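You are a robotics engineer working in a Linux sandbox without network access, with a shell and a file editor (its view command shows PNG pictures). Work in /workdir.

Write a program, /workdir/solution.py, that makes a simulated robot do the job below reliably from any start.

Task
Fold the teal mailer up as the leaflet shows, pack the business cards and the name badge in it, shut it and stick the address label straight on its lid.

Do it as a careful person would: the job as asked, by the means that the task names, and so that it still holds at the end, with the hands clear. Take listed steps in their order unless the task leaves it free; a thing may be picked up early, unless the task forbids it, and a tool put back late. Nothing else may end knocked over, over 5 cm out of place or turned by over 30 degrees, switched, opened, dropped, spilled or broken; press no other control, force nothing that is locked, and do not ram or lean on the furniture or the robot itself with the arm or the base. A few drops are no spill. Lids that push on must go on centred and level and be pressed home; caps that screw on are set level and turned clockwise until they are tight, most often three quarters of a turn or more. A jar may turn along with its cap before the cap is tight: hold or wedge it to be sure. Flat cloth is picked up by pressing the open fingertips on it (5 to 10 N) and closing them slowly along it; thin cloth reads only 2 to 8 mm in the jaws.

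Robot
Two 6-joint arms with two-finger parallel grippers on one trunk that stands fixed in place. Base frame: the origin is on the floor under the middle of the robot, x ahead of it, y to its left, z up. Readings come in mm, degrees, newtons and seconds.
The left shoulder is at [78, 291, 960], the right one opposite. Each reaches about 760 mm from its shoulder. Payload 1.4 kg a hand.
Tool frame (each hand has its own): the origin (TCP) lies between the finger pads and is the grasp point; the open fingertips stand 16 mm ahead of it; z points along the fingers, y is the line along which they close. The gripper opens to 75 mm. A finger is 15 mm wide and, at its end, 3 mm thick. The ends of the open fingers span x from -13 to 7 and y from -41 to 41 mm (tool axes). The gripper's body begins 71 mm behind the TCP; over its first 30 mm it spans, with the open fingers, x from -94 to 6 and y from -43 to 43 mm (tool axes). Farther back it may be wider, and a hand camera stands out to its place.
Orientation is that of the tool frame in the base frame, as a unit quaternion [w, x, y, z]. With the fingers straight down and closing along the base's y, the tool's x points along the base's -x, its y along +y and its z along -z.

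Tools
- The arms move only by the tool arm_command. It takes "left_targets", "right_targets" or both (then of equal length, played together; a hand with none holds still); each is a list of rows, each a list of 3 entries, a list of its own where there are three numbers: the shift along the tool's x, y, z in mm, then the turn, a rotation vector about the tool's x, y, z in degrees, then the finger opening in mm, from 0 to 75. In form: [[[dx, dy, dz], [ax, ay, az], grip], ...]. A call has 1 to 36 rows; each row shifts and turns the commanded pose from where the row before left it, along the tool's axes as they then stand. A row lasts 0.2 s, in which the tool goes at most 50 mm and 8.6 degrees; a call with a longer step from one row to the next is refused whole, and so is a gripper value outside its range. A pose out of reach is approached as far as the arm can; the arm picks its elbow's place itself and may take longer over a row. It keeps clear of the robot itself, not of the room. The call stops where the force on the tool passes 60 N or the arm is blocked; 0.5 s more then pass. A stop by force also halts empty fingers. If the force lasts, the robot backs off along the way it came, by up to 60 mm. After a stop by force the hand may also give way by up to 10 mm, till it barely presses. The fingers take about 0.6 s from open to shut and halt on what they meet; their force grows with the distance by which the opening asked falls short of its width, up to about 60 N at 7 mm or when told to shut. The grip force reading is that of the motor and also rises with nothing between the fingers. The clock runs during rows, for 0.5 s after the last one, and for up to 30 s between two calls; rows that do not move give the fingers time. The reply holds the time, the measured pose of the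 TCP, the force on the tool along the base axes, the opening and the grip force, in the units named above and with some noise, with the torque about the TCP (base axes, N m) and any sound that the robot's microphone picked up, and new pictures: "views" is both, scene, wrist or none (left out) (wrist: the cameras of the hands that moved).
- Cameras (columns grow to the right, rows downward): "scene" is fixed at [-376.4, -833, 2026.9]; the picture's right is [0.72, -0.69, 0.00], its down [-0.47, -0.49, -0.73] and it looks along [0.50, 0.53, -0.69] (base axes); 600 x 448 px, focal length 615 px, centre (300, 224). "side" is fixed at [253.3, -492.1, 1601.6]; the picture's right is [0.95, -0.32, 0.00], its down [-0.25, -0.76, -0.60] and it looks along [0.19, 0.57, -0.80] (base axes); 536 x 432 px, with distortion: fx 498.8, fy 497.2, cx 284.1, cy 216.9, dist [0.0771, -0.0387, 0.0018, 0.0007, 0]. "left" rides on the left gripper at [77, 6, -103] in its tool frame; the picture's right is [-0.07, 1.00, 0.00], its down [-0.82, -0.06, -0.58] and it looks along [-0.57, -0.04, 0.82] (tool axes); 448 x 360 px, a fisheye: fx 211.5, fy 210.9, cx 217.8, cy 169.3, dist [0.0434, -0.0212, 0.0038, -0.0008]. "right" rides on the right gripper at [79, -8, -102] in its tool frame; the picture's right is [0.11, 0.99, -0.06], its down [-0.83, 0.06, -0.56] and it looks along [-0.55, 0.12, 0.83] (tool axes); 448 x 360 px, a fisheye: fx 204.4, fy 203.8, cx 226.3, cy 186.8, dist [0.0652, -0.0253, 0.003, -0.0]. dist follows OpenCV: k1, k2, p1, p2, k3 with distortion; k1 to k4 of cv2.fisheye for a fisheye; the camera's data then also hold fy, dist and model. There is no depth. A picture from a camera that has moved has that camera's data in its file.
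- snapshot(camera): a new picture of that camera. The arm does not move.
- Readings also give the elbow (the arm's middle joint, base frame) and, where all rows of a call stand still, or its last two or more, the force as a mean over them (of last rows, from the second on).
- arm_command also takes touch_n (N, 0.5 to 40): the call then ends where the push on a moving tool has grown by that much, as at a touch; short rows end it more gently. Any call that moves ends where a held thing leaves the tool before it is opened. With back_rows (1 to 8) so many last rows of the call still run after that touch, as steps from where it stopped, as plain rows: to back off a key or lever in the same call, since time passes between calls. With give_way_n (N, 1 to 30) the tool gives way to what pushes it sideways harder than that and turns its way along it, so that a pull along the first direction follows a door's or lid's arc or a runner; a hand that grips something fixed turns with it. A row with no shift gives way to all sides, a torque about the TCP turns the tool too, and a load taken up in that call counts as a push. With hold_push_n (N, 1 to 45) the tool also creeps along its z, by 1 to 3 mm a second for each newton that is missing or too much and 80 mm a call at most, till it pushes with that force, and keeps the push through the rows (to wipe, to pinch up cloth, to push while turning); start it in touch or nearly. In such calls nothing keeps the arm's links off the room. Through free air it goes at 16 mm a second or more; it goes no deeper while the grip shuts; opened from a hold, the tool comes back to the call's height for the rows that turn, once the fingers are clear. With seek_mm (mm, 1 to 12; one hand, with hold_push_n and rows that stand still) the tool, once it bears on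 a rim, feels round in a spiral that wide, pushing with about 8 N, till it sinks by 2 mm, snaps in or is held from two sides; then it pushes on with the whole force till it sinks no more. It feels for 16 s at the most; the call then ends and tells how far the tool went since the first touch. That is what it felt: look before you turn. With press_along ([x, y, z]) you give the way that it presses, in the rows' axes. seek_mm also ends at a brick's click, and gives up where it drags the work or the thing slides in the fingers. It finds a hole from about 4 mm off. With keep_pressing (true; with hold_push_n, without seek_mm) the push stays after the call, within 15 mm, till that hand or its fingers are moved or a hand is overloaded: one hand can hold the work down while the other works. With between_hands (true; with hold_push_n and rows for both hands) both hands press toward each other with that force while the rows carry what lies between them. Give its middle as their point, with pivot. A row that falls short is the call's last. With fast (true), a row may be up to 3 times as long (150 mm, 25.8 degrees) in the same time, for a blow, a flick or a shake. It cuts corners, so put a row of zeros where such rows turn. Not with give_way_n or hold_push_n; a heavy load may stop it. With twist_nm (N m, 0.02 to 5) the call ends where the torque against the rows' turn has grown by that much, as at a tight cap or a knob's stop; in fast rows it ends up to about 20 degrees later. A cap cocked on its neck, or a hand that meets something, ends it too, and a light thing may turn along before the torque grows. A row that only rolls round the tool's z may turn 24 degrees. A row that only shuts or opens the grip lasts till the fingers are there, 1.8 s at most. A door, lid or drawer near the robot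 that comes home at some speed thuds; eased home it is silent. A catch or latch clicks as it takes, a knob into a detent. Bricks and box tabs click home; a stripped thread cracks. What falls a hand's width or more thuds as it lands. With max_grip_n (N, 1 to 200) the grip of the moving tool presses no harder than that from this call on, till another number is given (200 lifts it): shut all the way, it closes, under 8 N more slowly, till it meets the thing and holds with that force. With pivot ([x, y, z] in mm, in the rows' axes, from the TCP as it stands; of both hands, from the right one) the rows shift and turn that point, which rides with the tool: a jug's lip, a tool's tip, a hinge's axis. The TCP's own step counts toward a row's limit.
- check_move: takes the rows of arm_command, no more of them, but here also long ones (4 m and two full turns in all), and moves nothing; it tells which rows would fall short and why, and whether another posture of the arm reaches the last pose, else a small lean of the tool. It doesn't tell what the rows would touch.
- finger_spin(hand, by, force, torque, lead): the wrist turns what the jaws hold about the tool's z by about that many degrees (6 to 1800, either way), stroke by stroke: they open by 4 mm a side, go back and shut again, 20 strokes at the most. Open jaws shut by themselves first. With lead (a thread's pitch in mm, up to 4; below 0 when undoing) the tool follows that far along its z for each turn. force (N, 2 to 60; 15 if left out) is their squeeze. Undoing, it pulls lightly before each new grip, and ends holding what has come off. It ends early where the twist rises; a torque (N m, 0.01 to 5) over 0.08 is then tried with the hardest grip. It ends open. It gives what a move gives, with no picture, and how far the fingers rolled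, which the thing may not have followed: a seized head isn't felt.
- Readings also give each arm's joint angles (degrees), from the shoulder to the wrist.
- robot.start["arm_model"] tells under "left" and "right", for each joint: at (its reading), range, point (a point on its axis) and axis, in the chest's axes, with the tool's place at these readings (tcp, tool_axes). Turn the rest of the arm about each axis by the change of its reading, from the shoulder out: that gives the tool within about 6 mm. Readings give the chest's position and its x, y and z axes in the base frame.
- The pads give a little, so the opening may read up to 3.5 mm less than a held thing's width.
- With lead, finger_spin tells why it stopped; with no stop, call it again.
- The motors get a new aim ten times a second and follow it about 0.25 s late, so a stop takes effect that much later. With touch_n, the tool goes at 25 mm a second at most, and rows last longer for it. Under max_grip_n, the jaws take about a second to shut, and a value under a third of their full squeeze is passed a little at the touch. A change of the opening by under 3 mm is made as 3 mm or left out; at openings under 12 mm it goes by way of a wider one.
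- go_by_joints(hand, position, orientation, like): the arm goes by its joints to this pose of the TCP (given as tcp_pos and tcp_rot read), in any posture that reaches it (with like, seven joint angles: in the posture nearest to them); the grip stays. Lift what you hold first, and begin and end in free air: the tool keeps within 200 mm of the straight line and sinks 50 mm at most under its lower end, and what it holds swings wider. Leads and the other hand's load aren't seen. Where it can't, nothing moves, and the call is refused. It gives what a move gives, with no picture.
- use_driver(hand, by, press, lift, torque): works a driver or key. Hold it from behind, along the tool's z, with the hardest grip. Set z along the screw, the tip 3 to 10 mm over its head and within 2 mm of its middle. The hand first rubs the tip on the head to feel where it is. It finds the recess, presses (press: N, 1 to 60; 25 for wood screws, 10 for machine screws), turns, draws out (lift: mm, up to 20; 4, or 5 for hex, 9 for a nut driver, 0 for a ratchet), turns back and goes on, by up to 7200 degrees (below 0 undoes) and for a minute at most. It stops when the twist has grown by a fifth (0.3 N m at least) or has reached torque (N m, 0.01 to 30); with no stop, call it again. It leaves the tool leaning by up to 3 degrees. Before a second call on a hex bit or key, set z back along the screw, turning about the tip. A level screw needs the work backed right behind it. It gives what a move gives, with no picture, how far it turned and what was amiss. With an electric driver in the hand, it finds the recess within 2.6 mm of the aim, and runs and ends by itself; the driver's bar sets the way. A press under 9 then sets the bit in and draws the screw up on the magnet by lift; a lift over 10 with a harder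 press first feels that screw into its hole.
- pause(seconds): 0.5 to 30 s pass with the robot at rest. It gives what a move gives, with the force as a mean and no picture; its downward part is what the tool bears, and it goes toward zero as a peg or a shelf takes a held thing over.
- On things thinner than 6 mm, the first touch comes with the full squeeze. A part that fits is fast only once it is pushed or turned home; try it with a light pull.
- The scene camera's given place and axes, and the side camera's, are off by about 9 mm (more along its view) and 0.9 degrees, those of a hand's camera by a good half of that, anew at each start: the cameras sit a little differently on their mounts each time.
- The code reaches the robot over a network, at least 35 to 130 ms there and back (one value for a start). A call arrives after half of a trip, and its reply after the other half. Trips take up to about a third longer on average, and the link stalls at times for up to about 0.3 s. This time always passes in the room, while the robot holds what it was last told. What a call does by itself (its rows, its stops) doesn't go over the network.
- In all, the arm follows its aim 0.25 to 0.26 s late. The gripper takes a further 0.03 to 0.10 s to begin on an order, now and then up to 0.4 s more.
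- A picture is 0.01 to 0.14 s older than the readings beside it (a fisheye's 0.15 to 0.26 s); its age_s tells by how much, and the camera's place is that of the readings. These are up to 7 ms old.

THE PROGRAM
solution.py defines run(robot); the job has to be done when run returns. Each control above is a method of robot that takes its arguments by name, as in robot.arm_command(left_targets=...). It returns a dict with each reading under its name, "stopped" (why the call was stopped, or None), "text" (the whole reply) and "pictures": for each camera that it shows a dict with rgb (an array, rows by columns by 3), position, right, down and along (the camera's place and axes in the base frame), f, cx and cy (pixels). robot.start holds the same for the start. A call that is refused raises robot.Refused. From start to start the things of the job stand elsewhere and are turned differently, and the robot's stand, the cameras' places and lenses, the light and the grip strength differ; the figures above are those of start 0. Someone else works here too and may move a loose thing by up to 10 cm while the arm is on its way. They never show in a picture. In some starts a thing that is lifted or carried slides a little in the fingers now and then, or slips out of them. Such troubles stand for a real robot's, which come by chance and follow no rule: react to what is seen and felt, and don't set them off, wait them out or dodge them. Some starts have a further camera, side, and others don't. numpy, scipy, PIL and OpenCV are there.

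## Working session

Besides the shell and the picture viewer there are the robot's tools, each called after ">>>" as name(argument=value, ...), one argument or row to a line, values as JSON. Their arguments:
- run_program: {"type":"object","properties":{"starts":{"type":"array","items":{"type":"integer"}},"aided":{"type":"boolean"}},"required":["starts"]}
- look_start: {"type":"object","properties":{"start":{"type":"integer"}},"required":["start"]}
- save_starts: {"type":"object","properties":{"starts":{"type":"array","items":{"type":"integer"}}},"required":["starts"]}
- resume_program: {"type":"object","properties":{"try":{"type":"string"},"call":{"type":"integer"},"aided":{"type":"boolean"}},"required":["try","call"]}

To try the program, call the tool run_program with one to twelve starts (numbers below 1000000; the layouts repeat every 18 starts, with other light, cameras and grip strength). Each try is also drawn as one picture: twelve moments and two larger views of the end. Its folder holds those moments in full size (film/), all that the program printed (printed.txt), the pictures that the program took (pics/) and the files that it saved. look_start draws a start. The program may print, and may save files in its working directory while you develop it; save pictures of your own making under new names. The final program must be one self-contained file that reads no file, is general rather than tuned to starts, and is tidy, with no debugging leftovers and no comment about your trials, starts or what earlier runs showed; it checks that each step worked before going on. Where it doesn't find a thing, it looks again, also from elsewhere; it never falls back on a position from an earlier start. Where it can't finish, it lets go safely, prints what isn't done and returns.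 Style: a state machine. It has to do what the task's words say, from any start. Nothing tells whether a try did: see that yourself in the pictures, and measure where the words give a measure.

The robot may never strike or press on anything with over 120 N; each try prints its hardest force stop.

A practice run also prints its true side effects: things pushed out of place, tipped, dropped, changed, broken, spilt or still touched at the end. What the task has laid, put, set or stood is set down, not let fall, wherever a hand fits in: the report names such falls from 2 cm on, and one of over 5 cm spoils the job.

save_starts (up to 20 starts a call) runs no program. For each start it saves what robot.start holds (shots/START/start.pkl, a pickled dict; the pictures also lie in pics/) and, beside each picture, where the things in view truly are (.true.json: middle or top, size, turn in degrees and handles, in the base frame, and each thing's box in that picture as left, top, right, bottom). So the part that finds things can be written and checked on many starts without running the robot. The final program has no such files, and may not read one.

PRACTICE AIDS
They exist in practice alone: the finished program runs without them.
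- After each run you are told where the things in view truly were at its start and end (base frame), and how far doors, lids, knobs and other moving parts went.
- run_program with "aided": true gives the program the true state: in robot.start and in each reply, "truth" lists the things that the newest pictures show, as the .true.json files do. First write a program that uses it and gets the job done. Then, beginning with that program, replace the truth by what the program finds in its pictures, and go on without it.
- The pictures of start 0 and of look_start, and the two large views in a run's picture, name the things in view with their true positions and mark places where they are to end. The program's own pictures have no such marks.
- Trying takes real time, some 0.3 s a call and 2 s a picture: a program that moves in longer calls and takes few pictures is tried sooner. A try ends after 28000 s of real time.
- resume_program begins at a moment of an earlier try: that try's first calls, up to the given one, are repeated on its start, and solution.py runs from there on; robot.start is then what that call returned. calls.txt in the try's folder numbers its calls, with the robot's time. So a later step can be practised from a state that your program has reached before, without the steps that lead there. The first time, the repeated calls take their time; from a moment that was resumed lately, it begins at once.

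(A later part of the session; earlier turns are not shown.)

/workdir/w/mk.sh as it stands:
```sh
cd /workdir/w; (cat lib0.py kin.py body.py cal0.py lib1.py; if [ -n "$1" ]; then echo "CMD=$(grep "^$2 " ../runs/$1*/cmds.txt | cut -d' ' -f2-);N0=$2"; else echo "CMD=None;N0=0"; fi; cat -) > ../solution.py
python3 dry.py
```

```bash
    TAP.states.append((TAP.t, TAP.n, s.state, dump_job(s))); print('#%d t%.0f' % (TAP.n, TAP.t), s.state)
    if s.state == STOP: raise SystemExit
    old(s)
@hook(Hands, 'look')
def _(old, s, hand): v = old(s, hand); v.n = TAP.n; return v
@hook(Eyes, 'survey')
def _(old, s):
    old(s); s.G = s.bench.mailer.pose @ inv(true_mailer(TAP.T, TAP.fresh(0)).pose) if TAP.T else None
    LOG('M', brief(s.bench.mailer), 'edge', place(s.bench.corner), yaw_of(s.bench.corner))
@hook(Eyes, 'track')
def _(old, s, views, unsure):
    g = s.bench.mailer; t = None
    if TAP.T and s.G is not None: t = true_mailer(TAP.T, TAP.fresh(min(v.n for v in views)), g); t = t.moved(s.G @ t.pose); LOG('T', brief(t))
    TAP.tracks.append(([v.n for v in views], list(unsure), (g.pose, g.angles), t and (t.pose, t.angles), JOB.state))
    if USE_TRUTH: s.bench.mailer = t.moved(shift(0, 0, s.bench.height + 1.1 - t.pose[2, 3]) @ t.pose); return
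    r = old(s, views, unsure); LOG('M', brief(s.bench.mailer)); return r
@hook(Worker, 'play')
def _(old, s, script, frame, leans=None):
    global FILM
    for st in script:
        old(s, [st._replace(rest=0)], frame, leans); a = s.hands[st.hand]; o = ''
        if VERBOSE and (VERBOSE == 1 or JOB.state in VERBOSE):
            TAP.snapshot(camera='scene')
            if TAP.T: o = '%d/%d ' % (TAP.T['teal mailer']['yaw'], TAP.T['teal mailer']['tilt']) + ' '.join('%s=%.0f' % (SHORT(n), TAP.T[TN[n]]['now']) for n in PANEL if n != 'floor' and TN[n] in TAP.fresh(TAP.n) and abs(TAP.T[TN[n]]['now'] - s.bench.mailer[n]) > 3)
            print('      .%d' % TAP.n, st.hand[0], 'e%d,%d,%d' % tuple((place(a.pose - a.aim.pose) @ frame[:3, :3]).round()), 'w%.1f' % a.width, o)
        if st.rest: s.hands.wait(st.rest)
RESUME = []; STOP = None; USE_TRUTH = False; VERBOSE = 0
def run(robot):
    global TAP, JOB
    TAP = Tap(robot); t0 = time.time()
    try:
        if robot.start['time_s'] > 1:
            t, TAP.n, _, b = min(RESUME, key=lambda e: abs(e[0] - robot.start['time_s'])); JOB = load_job(b)
        else: JOB = Job(TAP)
        JOB.run()
    except SystemExit: pass
    except Exception: print(traceback.format_exc())
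    print('#%d t%.0f real %.0f cpu %.0f' % (TAP.n, TAP.t, time.time() - t0, time.process_time()))
    save()
E
cat > mk.sh <<'E'
# mk.sh "python settings" [rundir call]
cd /workdir/s; cat [0-9]*.py dev.py > ../solution.py; echo "$1" >> ../solution.py
[ -n "$2" ] && python3 -c "
import pickle,glob
S=pickle.load(open(glob.glob('/workdir/runs/$2')[0]+'/states.pkl','rb'))[0];print('RESUME =',[s for s in S if s[1]==$3][:1])" >> ../solution.py
python3 -m pyflakes ../solution.py 2>/dev/null | grep -v "redefinition\|imported but" | head; python3 -c "import ast;ast.parse(open('/workdir/solution.py').read())"
E
cat > mock.py <<'E'
# kinematic dry run: perfect arms, beliefs taken as true
import sys,os;sys.path[:0]=['/workdir','/workdir/w'];sys.dont_write_bytecode=True
import solution as S;from solution import *;from geo import load
n=int(sys.argv[1]);os.makedirs(f'/tmp/dry{n}',exist_ok=True);os.chdir(f'/tmp/dry{n}');os.system('rm -f *')
class Mock:
    class Refused(Exception): pass
    def __init__(s,n):
        s.start,s.T=load(n);s.start.pop('truth',0);s.A={h:Arm(h,s.start) for h in HANDS};s.c={h:s.A[h].reading@shift(0,0,-16) for h in HANDS};s.g={h:75 for h in HANDS};s.t=0
    def rep(s):
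        r=dict(s.start,pictures={},time_s=s.t)
        for h in HANDS: q=Rotation.from_matrix(s.c[h][:3,:3]).as_quat();r[h+'_tcp_pos']=place(s.c[h]);r[h+'_tcp_rot']=np.roll(q,1);r[h+'_gripper_width']=s.g[h]+3.5
        return r
    def arm_command(s,**k):
        gap=99
        for i in range(max(len(v) for a,v in k.items() if 'targets' in a)):
            for h in HANDS:
                for d,w,g in k.get(h+'_targets',[])[i:i+1]: assert norm(d)<50 and norm(w)<8.6;s.c[h]=s.c[h]@shift(*d)@spin(np.array(w));s.g[h]=g
            s.t+=.2;gap=min(gap,sphere_gap(*[body_spheres(h,joints_for(h,s.c[h]@shift(0,0,16))[0],s.g[h],True) for h in HANDS]))
        if gap<8: print('   GAP #%d'%S.TAP.n,gap)
        s.t+=.5;return s.rep()
    def pause(s,seconds): s.t+=seconds;return s.rep()
    def snapshot(s,camera): return dict(s.rep(),pictures={camera:s.start['pictures'][camera]})
def survey(s):
    c,H,blank,th=pickle.load(open(f'/tmp/bench{n}.pkl','rb'));b=s.bench;s.park(LEFT);s.park(RIGHT);b.corner=c;b.set_clutter(H);b.mailer=Mailer(blank)
    for k in(CARDS,BADGE,LABEL): s.note(Thing(*th[k]))
Eyes.survey=survey;Eyes.track=lambda *a:None;Eyes.confirm=lambda *a:None;Eyes.spot=lambda s,name,views:s.bench.things[name]
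m=Mock(n);S.run(m);os.system('cat out.txt')
E
sed -i "s/^    th\[FEEDER\]=.*/    b=Bench();b.things=th;type('E',(),{'bench':b,'note':Eyes.note})().note(th[LABEL])/; /^    lev=level/,\$d" a.py; python3 a.py; sh mk.sh; time python3 mock.py 0
```

```text
#0 t0 survey
#2 t6 lay_out_blank
    site 0 [396.6  50.  754.5] -89.8 6.9 
    easiest 0 0.0 0
    aside business cards [ 560.  -260.   771.4] 1.0 49.9
#29 t49 lay_out_blank
    site 0 [396.8  -0.  754.5] -89.8 6.1 
lay_out_blank: the blank offers the fingertips no hold
#29 t49 real 4 cpu 4
real	0m4.329s
user	0m4.204s
sys	0m0.223s
```

```bash
cd /workdir/s; ls -la; wc -l *.py; cat mk.sh; cat 10_head.py 20_arm.py
```

```text
total 164
drwxr-xr-x 2 agent agent  4096 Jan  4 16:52 .
drwxr-xr-x 8 agent agent  4096 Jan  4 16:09 ..
-rw-r--r-- 1 agent agent  4141 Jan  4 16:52 10_head.py
-rw-r--r-- 1 agent agent  6261 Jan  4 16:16 20_arm.py
-rw-r--r-- 1 agent agent  4329 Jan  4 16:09 30_mailer.py
-rw-r--r-- 1 agent agent  9683 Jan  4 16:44 40_vision.py
-rw-r--r-- 1 agent agent  5873 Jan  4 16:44 42_things.py
-rw-r--r-- 1 agent agent  2807 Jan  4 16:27 45_calib.py
-rw-r--r-- 1 agent agent  2224 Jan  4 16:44 50_bench.py
-rw-r--r-- 1 agent agent  2440 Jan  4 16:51 52_map.py
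-rw-r--r-- 1 agent agent 11331 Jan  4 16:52 60_motion.py
-rw-r--r-- 1 agent agent  8660 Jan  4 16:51 65_eyes.py
-rw-r--r-- 1 agent agent 12314 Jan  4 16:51 70_moves.py
-rw-r--r-- 1 agent agent  3515 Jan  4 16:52 72_handling.py
-rw-r--r-- 1 agent agent  3331 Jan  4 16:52 74_worker.py
-rw-r--r-- 1 agent agent  6597 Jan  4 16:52 76_shove.py
-rw-r--r-- 1 agent agent 16442 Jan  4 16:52 80_job.py
-rw-r--r-- 1 agent agent   703 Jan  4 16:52 a.py
-rw-r--r-- 1 agent agent  6671 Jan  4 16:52 dev.py
-rw-r--r-- 1 agent agent   478 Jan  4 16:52 mk.sh
-rw-r--r-- 1 agent agent  1838 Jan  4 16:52 mock.py
-rw-r--r-- 1 agent agent  2533 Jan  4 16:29 off.py
   139 10_head.py
   110 20_arm.py
    93 30_mailer.py
   181 40_vision.py
   101 42_things.py
    57 45_calib.py
    51 50_bench.py
    41 52_map.py
   235 60_motion.py
   161 65_eyes.py
   233 70_moves.py
    69 72_handling.py
    66 74_worker.py
   107 76_shove.py
   328 80_job.py
    11 a.py
    96 dev.py
    27 mock.py
    39 off.py
  2145 total
# mk.sh "python settings" [rundir call]
cd /workdir/s; cat [0-9]*.py dev.py > ../solution.py; echo "$1" >> ../solution.py
[ -n "$2" ] && python3 -c "
import pickle,glob
S=pickle.load(open(glob.glob('/workdir/runs/$2')[0]+'/states.pkl','rb'))[0];print('RESUME =',[s for s in S if s[1]==$3][:1])" >> ../solution.py
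python3 -m pyflakes ../solution.py 2>/dev/null | grep -v "redefinition\|imported but" | head; python3 -c "import ast;ast.parse(open('/workdir/solution.py').read())"
"""Folds the teal mailer, packs it, shuts it and labels it.

The job is a state machine (class Job, at the end of the file). Lengths are in mm, angles in
degrees, forces in N, and poses are 4x4 matrices. A hand's pose is that of its fingertips.
The mailer's frame lies in the middle of its floor: x to its right, y toward its lid, z up.
"""
import itertools
from collections import Counter, namedtuple

import cv2
import numpy as np
from scipy import ndimage, optimize
from scipy.sparse import csgraph, csr_matrix
from scipy.spatial.transform import Rotation

LEFT, RIGHT = 'left', 'right'
HANDS = (LEFT, RIGHT)
SIDE = {LEFT: -1, RIGHT: 1}
OTHER = {LEFT: RIGHT, RIGHT: LEFT}
X, Y, Z = 0, 1, 2
UP = np.array([0.0, 0.0, 1.0])
inv, norm = np.linalg.inv, np.linalg.norm


class Setback(Exception):
    """A step did not go as meant; the state machine clears the hands and looks again."""


# ------------------------------------------------------------------------------------ geometry

def sin(degrees):
    return np.sin(np.radians(degrees))


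def cos(degrees):
    return np.cos(np.radians(degrees))


def atan(y, x):
    return np.degrees(np.arctan2(y, x))


def wrap(degrees, period=360):
    return (degrees + period / 2) % period - period / 2


def unit(v):
    return np.asarray(v, float) / (norm(v, axis=-1, keepdims=True) + 1e-12)


def turn(axis, degrees):
    pose = np.zeros(np.shape(degrees) + (4, 4)) + np.eye(4)
    i, j = (axis + 1) % 3, (axis + 2) % 3
    pose[..., i, i] = pose[..., j, j] = cos(degrees)
    pose[..., j, i] = sin(degrees)
    pose[..., i, j] = -pose[..., j, i]
    return pose


def shift(x, y, z):
    pose = np.zeros(np.broadcast(x, y, z).shape + (4, 4)) + np.eye(4)
    pose[..., 0, 3], pose[..., 1, 3], pose[..., 2, 3] = x, y, z
    return pose


def spin(rotvec):
    pose = np.zeros(np.shape(rotvec)[:-1] + (4, 4)) + np.eye(4)
    pose[..., :3, :3] = Rotation.from_rotvec(np.radians(rotvec)).as_matrix()
    return pose


def rotvec_of(pose):
    return np.degrees(Rotation.from_matrix(pose[..., :3, :3]).as_rotvec())


def facing(z, x):
    """The orientation with this z axis and with its x axis as near to x as can be."""
    pose = np.eye(4)
    pose[:3, 2] = unit(z)
    pose[:3, 1] = unit(np.cross(z, x))
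    pose[:3, 0] = np.cross(pose[:3, 1], pose[:3, 2])
    return pose


def place(pose):
    return pose[..., :3, 3]


def yaw_of(pose):
    return atan(pose[..., 1, 0], pose[..., 0, 0])


def carry(pose, points):
    """Points (n, 3) given in a pose's frame, in the frame that holds the pose."""
    return np.asarray(points, float) @ np.swapaxes(pose[..., :3, :3], -1, -2) + pose[..., None, :3, 3]


def nudge(pose, change):
    """A pose shifted by change[:3] and turned about its own origin by change[3:]."""
    moved = spin(change[3:6]) @ pose
    moved[:3, 3] = place(pose) + change[:3]
    return moved


def blend(a, b, fractions):
    """Poses along the straight way from a to b."""
    fractions = np.asarray(fractions, float)[:, None]
    poses = a @ spin(fractions * rotvec_of(inv(a) @ b))
    poses[:, :3, 3] = place(a) + fractions * (place(b) - place(a))
    return poses


def apart(a, b):
    """Distance and angle between two poses."""
    return norm(place(a) - place(b)), norm(rotvec_of(inv(a) @ b))


def distance_to_block(points, pose, half_size):
    beyond = np.abs((points - place(pose)) @ pose[:3, :3]) - half_size
    return norm(np.maximum(beyond, 0), axis=-1) + np.minimum(beyond.max(-1), 0)


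def level_points(xs, ys, height):
    return np.stack(np.meshgrid(xs, ys, height, indexing='ij'), -1)[:, :, 0]


def along_edges(corners, step):
    """Points along a flat polygon's edges, and the outward normals there."""
    corners = np.c_[corners, np.zeros(len(corners))]
    ahead = np.roll(corners, -1, 0)
    sense = np.sign(np.cross(corners, ahead)[:, 2].sum())
    points, normals = [], []
    for a, b in zip(corners, ahead):
        count = max(1, int(norm(b - a) / step))
        points += [a + (b - a) * (k + 0.5) / count for k in range(count)]
        normals += [sense * np.cross(unit(b - a), UP)] * count
    return np.array(points), np.array(normals)


# ------------------------------------------------------------------------------------ the arms

SHOULDER = {LEFT: np.array([60, 300, 959.9]), RIGHT: np.array([60, -300, 959.9])}
LINKS = np.array([20.0, 264.0, 252.24, 74.0])
ELBOW_BEND = 13.76
TIP_ASIDE, TIP_AHEAD, TIP_BEYOND_TCP = 44.0, 182.3, 16.0
JOINT_LOW = np.array([-148.0, -88, ELBOW_BEND + 4, -88, 2, -118])
JOINT_HIGH = np.array([173.0, 118, 175, 88, 178, 118])
JOINT_AXIS = (Z, Y, Y, Y, X, Z)
JOINT_STIFFNESS = np.radians([80.0, 80, 80, 10, 10, 10])      # N m for each degree of lag
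JOINT_DRAG = np.array([0.13, 0.37, 0.25, 0.28, 0.26, 0.22])   # lag that friction causes
MASSES = ((1, 1.47, (0, 0, 132)), (2, 0.98, (0, 0, 126)), (3, 0.47, (-50, 0, 59)),
          (4, 0.4, (0, 0, 0)), (5, 0.75, (0, 0, 71)))         # link, kg, place on the link
WIDE_OPEN = 75.0

# The robot's shape, as spheres (x, y, z, radius) in the frames of its links, and as blocks.
FINGER_SPHERES = np.array([(2, 1, -4, 4), (-2, 2, -13, 7), (-16, 3, -25, 8), (-1, 3, -26, 8),
                           (-28, 6, -38, 10), (-4, 6, -41, 10), (-42, 12, -54, 14),
                           (-8, 13, -61, 15), (-62, 14, -66, 13), (-83, 14, -70, 13)], float)
HAND_SPHERES = np.array([(-44, 0, z, 30) for z in (-116, -150, -185)]
                        + [(x, y, -89, 15) for x in (-80, -43, -6) for y in (-36, 0, 36)]
                        + [(-78, 0, -111, 16), (5, 0, -138, 9), (40, 0, -138, 9), (86, 0, -136, 20)], float)
LINK_SPHERES = {3: np.array([(-45, 0, 66, 42), (-65, 0, 66, 42), (0, 0, 0, 48), (-50, 0, 20, 36)], float),
                2: np.array([(0, 0, z, 42) for z in (0, 50, 100, 150, 200)], float)}
UPPER_ARM_SPHERES = np.array([(0, 0, z, 48) for z in (-30, 20, 80, 140, 200)], float)
TRUNK_BLOCKS = ((shift(25, 0, 868), (145, 445, 30)), (shift(0, 0, 600), (70, 70, 260)),
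                (shift(-60, 0, 1300), (45, 45, 420)))

# An arm's errors: joint zeros, base shift, base tilt, sag, play, and its camera's mount.
ZEROS, BASE, TILT, SAG, PLAY, MOUNT = (slice(a, b) for a, b in itertools.pairwise((0, 6, 9, 11, 15, 17, 23)))
ERROR_MEAN = np.r_[np.zeros(9), 0, -0.9, 0.02, 0.02, 0.3, 0.3, 0.13, 0.1, np.zeros(6)]
ERROR_SPREAD = np.r_[0.5, 0.5, 0.5, 1.5, 1.5, 3, 5, 3, 2.5, 0.35, 0.45, 0.02, 0.03, 0.08, 0.12, 0.1, 0.07,
                     3, 3, 5.5, 0.35, 0.35, 0.35]


def link_frames(hand, joints):
    """Frames of the six links and, last, of the fingertips: (..., 7, 4, 4)."""
    q, s = np.moveaxis(np.asarray(joints, float), -1, 0), SIDE[hand]
    steps = (shift(*SHOULDER[hand]) @ turn(Z, s * q[0]), shift(LINKS[0], 0, 0) @ turn(Y, q[1]),
             shift(0, 0, LINKS[1]) @ turn(Y, q[2] - ELBOW_BEND),
             shift(0, 0, LINKS[2]) @ turn(Y, q[3] + ELBOW_BEND),
             shift(0, 0, LINKS[3]) @ turn(X, s * (q[4] - 90)), turn(Z, s * q[5]),
             shift(TIP_ASIDE, 0, TIP_AHEAD))
    return np.stack(list(itertools.accumulate(steps, np.matmul)), -3)


def tip_pose(hand, joints):
    return link_frames(hand, joints)[..., 6, :, :]


def joints_for(hand, pose):
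    """Joint angles for a fingertip pose, and their margin to the limits (below 0: out of reach)."""
    wrist = place(pose @ shift(-TIP_ASIDE, 0, -TIP_AHEAD)) - SHOULDER[hand]
    heading = atan(wrist[..., 1], wrist[..., 0])
    local = turn(Z, -heading) @ pose
    pitch = atan(local[..., 0, 2], local[..., 2, 2]) % 360
    swing = -np.degrees(np.arcsin(np.clip(local[..., 1, 2], -1, 1)))
    roll = atan(local[..., 1, 0], local[..., 1, 1])
    out = np.hypot(wrist[..., 0], wrist[..., 1]) - LINKS[0] - LINKS[3] * sin(pitch)
    up = wrist[..., 2] - LINKS[3] * cos(pitch)
    span = np.hypot(out, up)
    cosine = (span ** 2 - LINKS[1] ** 2 - LINKS[2] ** 2) / (2 * LINKS[1] * LINKS[2])
    elbow = np.degrees(np.arccos(np.clip(cosine, -1, 1)))
    lift = atan(out, up) - atan(LINKS[2] * sin(elbow), LINKS[1] + LINKS[2] * cos(elbow))
    s = SIDE[hand]
    joints = np.stack([s * heading, lift, elbow + ELBOW_BEND, pitch - lift - elbow - ELBOW_BEND,
                       90 + s * swing, s * roll], -1)
    margin = np.minimum(joints - JOINT_LOW, JOINT_HIGH - joints).min(-1)
    return joints, margin - np.maximum(span - LINKS[1] - LINKS[2], 0)


def joint_torques(hand, frames, point, force):
    """Torques (N m) about the joints' axes of a force that acts at a point."""
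    s = SIDE[hand]
    axes = np.stack([frames[..., j, :3, axis] for j, axis in enumerate(JOINT_AXIS)], -2)
    moments = np.cross(point[..., None, :] - frames[..., :6, :3, 3], np.asarray(force)[..., None, :])
    return (axes * moments).sum(-1) * [s, 1, 1, 1, s, s] / 1000


def true_tip_pose(hand, joints, errors):
    """Where the fingertips really are when the motors read these angles."""
    frames = link_frames(hand, joints)
    load = sum(joint_torques(hand, frames, place(frames[..., link, :, :] @ shift(*at)), -9.81 * kg * UP)
               * (np.arange(6) <= link) for link, kg, at in MASSES)
    bent = joints + errors[ZEROS]
    bent[..., 1:5] += errors[SAG] * load[..., 1:5]
    bent[..., 3:5] += errors[PLAY] * np.tanh(load[..., 3:5] / 0.1)
    base = shift(*SHOULDER[hand] + errors[BASE]) @ spin(np.r_[errors[TILT], 0]) @ shift(*-SHOULDER[hand])
    return base @ tip_pose(hand, bent)


def body_spheres(hand, joints, grip, upper_arm=False):
    """Centres (..., n, 3) and radii (n) of the spheres that cover an arm, fingers first."""
    frames = link_frames(hand, joints)
    tip, half = frames[..., 6, :, :], np.asarray(grip) / 2
    parts = [(tip @ shift(0, half, 0), FINGER_SPHERES), (tip @ shift(0, -half, 0), FINGER_SPHERES * [1, -1, 1, 1]),
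             (tip, HAND_SPHERES)] + [(frames[..., link, :, :], balls) for link, balls in LINK_SPHERES.items()]
    if upper_arm:
        parts.append((frames[..., 1, :, :], UPPER_ARM_SPHERES))
    return (np.concatenate([carry(frame, balls[:, :3]) for frame, balls in parts], -2),
            np.concatenate([balls[:, 3] for _, balls in parts]))


def sphere_gap(first, second):
    """The least gap between two sets of spheres."""
    (a, a_radii), (b, b_radii) = first, second
    squares = (a * a).sum(-1)[..., None] + (b * b).sum(-1)[..., None, :] - 2 * a @ np.swapaxes(b, -1, -2)
    return (np.sqrt(np.maximum(squares, 0)) - a_radii[:, None] - b_radii).min((-1, -2))
```

```bash
cd /workdir/s; cat 30_mailer.py 40_vision.py
```

```text
# ---------------------------------------------------------------------------------- the mailer

CARD = 2.2                                  # thickness
HALF_WIDTH, HALF_DEPTH, WALL = 100.6, 55.0, 57.8
LID_DEPTH, LID_HALF_WIDTH, FLAP = 107.9, 92.6, 51.8
BLANK_MIDDLE, BLANK_RADIUS = (0, 44, 0), 238.0      # the smallest circle round the flat blank
BLANK_BALANCE = (0, 58, 0)
Panel = namedtuple('Panel', 'name parent hinge axis corners')


def die_cut():
    """The panels as they lie in the flat blank, each after the one that it hangs on."""
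    def both_halves(half):
        return half + [(-x, y) for x, y in half[::-1] if x]

    forward, backward = np.array([1, 0, 0]), np.array([-1, 0, 0])
    panels = [
        Panel('floor', None, (0, 0, 0), forward, both_halves([(100.6, -55), (100.6, 55)])),
        Panel('front', 'floor', (0, -55, 0), backward,
              both_halves([(98.4, -55), (98.4, -112.7), (10, -112.7), (7, -105.7), (0, -102.7)])),
        Panel('back', 'floor', (0, 55, 0), forward, both_halves([(98.4, 55), (98.4, 112.8)])),
        Panel('lid', 'back', (0, 112.8, 0), forward, both_halves([(92.6, 112.8), (92.6, 220.7)])),
        Panel('flap', 'lid', (0, 220.7, 0), forward,
              both_halves([(87, 220.7), (87, 252), (85, 261), (78, 269), (68, 272.5)]))]
    ear = np.array([(98.4, 57.5), (146.7, 57.5), (146.7, 95.5), (122, 109.5), (98.4, 111.3)])
    wing = [(92.6, 115.5), (104, 118), (116, 126), (128, 140), (140, 158), (140, 198.5), (92.6, 216)]
    for side, s in SIDE.items():
        for name, parent, corners in (
                ('front ear', 'front', ear * [1, -1]), ('back ear', 'back', ear), ('wing', 'lid', wing),
                ('outer', 'floor', [(100.6, -55), (158.8, -55), (158.8, 55), (100.6, 55)]),
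                ('top', side + ' outer', [(158.8, -53), (163.7, -53), (163.7, 53), (158.8, 53)]),
                ('inner', side + ' top', [(163.7, -52.7), (220.3, -49), (220.3, 49), (163.7, 52.7)])):
            corners = np.array(corners) * [s, 1]
            panels.append(Panel(f'{side} {name}', parent, (corners[0, 0], 0, 0), np.array([0, -s, 0]), corners))
    return panels


PANELS = die_cut()
PANEL = {panel.name: index for index, panel in enumerate(PANELS)}
HINGES = np.array([panel.hinge for panel in PANELS], float)
HINGE_AXES = np.array([panel.axis for panel in PANELS], float)


def hangs_on(index):
    """The creases that move a panel."""
    parent = PANELS[index].parent
    return [index] + hangs_on(PANEL[parent]) if parent else []


MOVED_BY = np.array([[crease in hangs_on(index) for crease in PANEL.values()] for index in PANEL.values()])
EDGES = [along_edges(panel.corners, 4) for panel in PANELS]
EDGE_POINTS, EDGE_NORMALS = (np.vstack(part) for part in zip(*EDGES))
EDGE_PANEL = np.concatenate([[index] * len(points) for index, (points, _) in enumerate(EDGES)])


class Mailer:
    """The mailer's pose and the angle of each crease (0: flat)."""

    def __init__(self, pose, angles=None):
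        self.pose = pose
        self.angles = np.zeros(len(PANELS)) if angles is None else angles
        folds = shift(*HINGES.T) @ spin(HINGE_AXES * self.angles[:, None]) @ shift(*-HINGES.T)
        frames = []
        for panel, fold in zip(PANELS, folds):
            frames.append(frames[PANEL[panel.parent]] @ fold if panel.parent else pose)
        self.frames = np.array(frames)

    def __getitem__(self, name):
        return self.angles[PANEL[name]]

    def folded(self, changes):
        angles = self.angles.copy()
        for name, angle in changes.items():
            angles[PANEL[name]] = angle
        return Mailer(self.pose, angles)

    def moved(self, pose):
        return Mailer(pose, self.angles)

    def edges(self):
        """Points on all panels' edges, with the outward direction and the panel's normal."""
        frames = self.frames[EDGE_PANEL]
        points, outward = (np.einsum('nij,nj->ni', frames[:, :3, :3], v) for v in (EDGE_POINTS, EDGE_NORMALS))
        return points + place(frames), outward, frames[:, :3, 2]

    def blocks(self):
        blocks = []
        for panel, frame in zip(PANELS, self.frames):
            low, high = np.min(panel.corners, 0), np.max(panel.corners, 0)
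            blocks.append((frame @ shift(*(low + high) / 2, 0), np.r_[(high - low) / 2, CARD / 2]))
        return blocks


# -------------------------------------------------------------------------------------- seeing

TEAL = 0.27             # least log ratio of green and blue to red in a teal pixel
BLUR = 0.27             # pixels by which blur moves a dark outline outward


def sample(image, pixels, outside=0):
    """An image's values at pixel positions (..., 2)."""
    flat = np.asarray(pixels, np.float32).reshape(-1, 2)
    grid = np.vstack([flat, np.zeros((-len(flat) % 500, 2), np.float32)]).reshape(-1, 500, 2)
    values = cv2.remap(np.asarray(image, np.float32), grid, None, cv2.INTER_LINEAR, borderValue=outside)
    return values.reshape((-1,) + image.shape[2:])[:len(flat)].reshape(np.shape(pixels)[:-1] + image.shape[2:])


def disc(radius):
    return cv2.getStructuringElement(cv2.MORPH_ELLIPSE, (2 * radius + 1, 2 * radius + 1))


def white_of(rgb):
    """The colour that the bench top has in a picture."""
    smooth = cv2.GaussianBlur(rgb.astype(np.float32), (0, 0), 1) + 6
    return np.median(smooth[smooth[..., 0] > np.percentile(smooth[..., 0], 85)], 0)


class View:
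    """A picture, scaled so that the bench top is about 1, and the camera that took it."""

    def __init__(self, picture, white):
        self.lens = {key: picture.get(key) for key in ('f', 'fy', 'cx', 'cy', 'dist', 'model')}
        self.pose = self.told_pose = shift(*picture['position']) @ facing(picture['along'], picture['right'])
        self.colour = (cv2.GaussianBlur(picture['rgb'].astype(np.float32), (0, 0), 0.6) + 6) / np.float32(white)
        self.red = self.colour[..., 0].copy()
        self.tealness = np.log(self.colour[..., 1:].min(-1) / self.red)
        self.teal = self.tealness > TEAL
        self.not_teal = (self.tealness < 0.15) & (self.red > 0.45)

    def project(self, points, pose=None):
        pose, lens = self.pose if pose is None else pose, self.lens
        x, y, z = np.moveaxis((points - place(pose)) @ pose[:3, :3], -1, 0)
        radius = np.hypot(x, y) + 1e-9
        if lens['model'] == 'fisheye':
            angle = np.minimum(np.arctan2(radius, z), 1.5)
            scale = angle * np.polyval(list(lens['dist'])[::-1] + [1], angle ** 2) / radius
        else:
            scale = 1 / np.maximum(z, 1e-3)
        return np.stack([lens['f'] * x * scale + lens['cx'], (lens['fy'] or lens['f']) * y * scale + lens['cy']], -1)

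    def evidence(self):
        """1 where the mailer is, -1 where it surely is not, 0 where something dark may hide it."""
        return self.teal.astype(np.float32) - self.not_teal

    def silhouette(self, mailer, pose=None):
        pixels = self.project(mailer.edges()[0], pose)
        mask = np.zeros(self.red.shape, np.uint8)
        for index in PANEL.values():
            cv2.fillPoly(mask, [np.int32(16 * pixels[EDGE_PANEL == index])], 1, shift=4)
        return mask

    def across(self, points, along, outward, pose=None):
        """For points on edges: their pixels, the way across the edge, and pixels that way per mm."""
        pixels = self.project(points, pose)
        rates = np.stack([self.project(points + step, pose) - pixels for step in np.eye(3)], -1)
        normals = unit(np.einsum('nij,nj->ni', rates, along)[:, ::-1] * [1, -1])
        gains = np.einsum('ni,nij->nj', normals, rates)
        sense = np.sign((gains * outward).sum(1))[:, None]
        return pixels, normals * sense, gains * sense

    def outline_misses(self, mailer, reach, pose):
        """How far the teal outline lies from the model's: points, panels, gains and misses."""
        points, outward, faces = mailer.edges()
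        points = points + faces * np.sign(((place(pose) - points) * faces).sum(1))[:, None] * CARD / 2
        pixels, normals, gains = self.across(points, np.cross(faces, outward), outward, pose)
        beyond = np.maximum(norm(gains, axis=1) * 3.5, 2.5)[:, None] * normals
        mask = self.silhouette(mailer, pose)
        free = np.flatnonzero(sample(mask, pixels + beyond, 1) + sample(mask, pixels + 1.8 * beyond, 1) < 0.3)
        steps = np.arange(-reach - 2, reach + 2.1, 0.5)
        lines = pixels[:, None] + steps[:, None] * normals[:, None]
        teal, red = sample(self.tealness, lines)[free], sample(self.red, lines)[free]
        rise = red[:, 5:-3] - red[:, 3:-5]
        fitting = rise * (teal[:, :-8] > TEAL) * (teal[:, 8:] < 0.2) * (red[:, 8:] > np.maximum(1.6 * red[:, :-8], 0.38))
        found, misses = peaks(fitting, rise, steps[4:-4], 0.05)
        free = free[found]
        return points[free], EDGE_PANEL[free], gains[free], misses[found] - BLUR


def peaks(scores, profiles, steps, least):
    """For each row: whether its best score is a real peak, and where it is, to a part of a step."""
    best, rows = scores.argmax(1), np.arange(len(scores))
    inner = best.clip(1, len(steps) - 2)
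    a, b, c = (profiles[rows, inner + k] for k in (-1, 0, 1))
    part = np.clip(0.5 * (a - c) / np.minimum(a - 2 * b + c, -1e-5), -1, 1)
    return (scores[rows, best] > least) & (best == inner), steps[inner] + part * (steps[1] - steps[0])


def robust_step(gains, misses, state, spread, scale, noise):
    """One Gauss-Newton step that discounts misses far over scale; also gives the information."""
    step = np.zeros(len(state))
    for _ in range(4):
        weights = 1 / (1 + ((misses - gains @ step) / scale) ** 2) / noise ** 2
        information = gains.T @ (gains * weights[:, None])
        step = np.linalg.solve(information + np.diag(spread ** -2.0),
                               gains.T @ (weights * misses) - state / spread ** 2)
    return step, information


Fit = namedtuple('Fit', 'mailer cameras information support')


def fit_mailer(guess, views, pose_spread, angle_spread, camera_spread, reaches, noise=1.0):
    """Fits the mailer's pose, its creases and the cameras' poses to its outline in the views."""
    own = 6 + len(PANELS)
    spread = np.maximum(np.r_[pose_spread, np.zeros(len(PANELS)) + angle_spread,
                              np.tile(camera_spread, len(views))], 1e-3)
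    state = np.zeros(len(spread))
    mailer, cameras = guess, [view.pose for view in views]
    for reach in reaches:
        axes = np.einsum('nij,nj->ni', mailer.frames[:, :3, :3], HINGE_AXES)
        hinges = place(mailer.frames @ shift(*HINGES.T))
        rows, misses = [], []
        for k, (view, camera) in enumerate(zip(views, cameras)):
            points, panels, gains, miss = view.outline_misses(mailer, reach, camera)
            row = np.zeros((len(miss), len(state)))
            row[:, :6] = np.c_[gains, np.radians(np.cross(points - place(mailer.pose), gains))]
            row[:, 6:own] = np.radians((np.cross(points[:, None] - hinges, gains[:, None]) * axes).sum(-1)) * MOVED_BY[panels]
            row[:, own + 6 * k:own + 6 * k + 6] = -np.c_[gains, np.radians(np.cross(points - place(camera), gains))]
            rows.append(row)
            misses.append(miss)
        rows, misses = np.vstack(rows), np.concatenate(misses)
        step, information = robust_step(rows, misses, state, spread, max(reach / 5, 0.5), noise * max(reach / 3, 1))
        state += step
        mailer = Mailer(nudge(guess.pose, state), guess.angles + state[6:own])
        cameras = [nudge(view.pose, state[own + 6 * k:]) for k, view in enumerate(views)]
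    return Fit(mailer, cameras, information, int((np.abs(misses - rows @ step) < 1).sum()))


def find_blank(view, height):
    """The flat blank's rough pose on a level at this height, and the share of it that is seen."""
    cell, half = 6.0, 44
    xs, ys = np.arange(-60, 1000, cell), np.arange(-800, 800, cell)
    seen = sample(view.evidence(), view.project(level_points(xs, ys, height)))
    best = (-1, None)
    for yaw in range(0, 360, 4):
        centred = turn(Z, yaw) @ inv(shift(*BLANK_MIDDLE))
        shape = np.zeros((2 * half + 1, 2 * half + 1), np.float32)
        for panel in PANELS:
            corners = np.asarray(panel.corners) @ centred[:2, :2].T + centred[:2, 3]
            cv2.fillPoly(shape, [np.int32(16 * (corners[:, ::-1] / cell + half))], 1, shift=4)
        scores = cv2.matchTemplate(seen, 2 * shape - cv2.dilate(shape, disc(3)), cv2.TM_CCORR) / shape.sum()
        i, j = np.unravel_index(scores.argmax(), scores.shape)
        if scores[i, j] > best[0]:
            best = (scores[i, j], shift(xs[i + half], ys[j + half], height) @ centred)
    return best


Sighting = namedtuple('Sighting', 'camera information support')


def sight_blank(view, blank):
    """The camera's pose in the frame of the flat blank, which lies roughly at this pose."""
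    fit = fit_mailer(Mailer(blank), [view], np.zeros(6), 0, [15] * 3 + [4] * 3, (16, 12, 8, 5, 3, 3))
    rotation = np.kron(np.eye(2), blank[:3, :3])
    return Sighting(inv(blank) @ fit.cameras[0], rotation.T @ fit.information[-6:, -6:] @ rotation, fit.support)


def fingertip_pixels(views, expected):
    """Where the open fingertips show in a hand's pictures: they stay dark in all of them."""
    green = np.percentile([view.colour[..., 1] for view in views], 85, axis=0)
    right = unit(expected[1] - expected[0])
    down = np.array([-right[1], right[0]])
    offsets = np.arange(-30, 30, 0.2)
    tips = []
    for middle in expected:
        pixels = middle + offsets[:, None, None] * down + offsets[None, :, None] * right
        patch = sample(green, pixels)
        parts, _ = ndimage.label(patch < (np.percentile(patch, 3) + np.percentile(patch[:150], 50)) / 2)
        rows, columns = np.nonzero(parts == 1 + np.bincount(parts.ravel())[1:].argmax())
        end = rows < rows.min() + 12
        tips.append(middle + offsets[rows.min()] * down + offsets[columns[end]].mean() * right)
    return np.array(tips)
```

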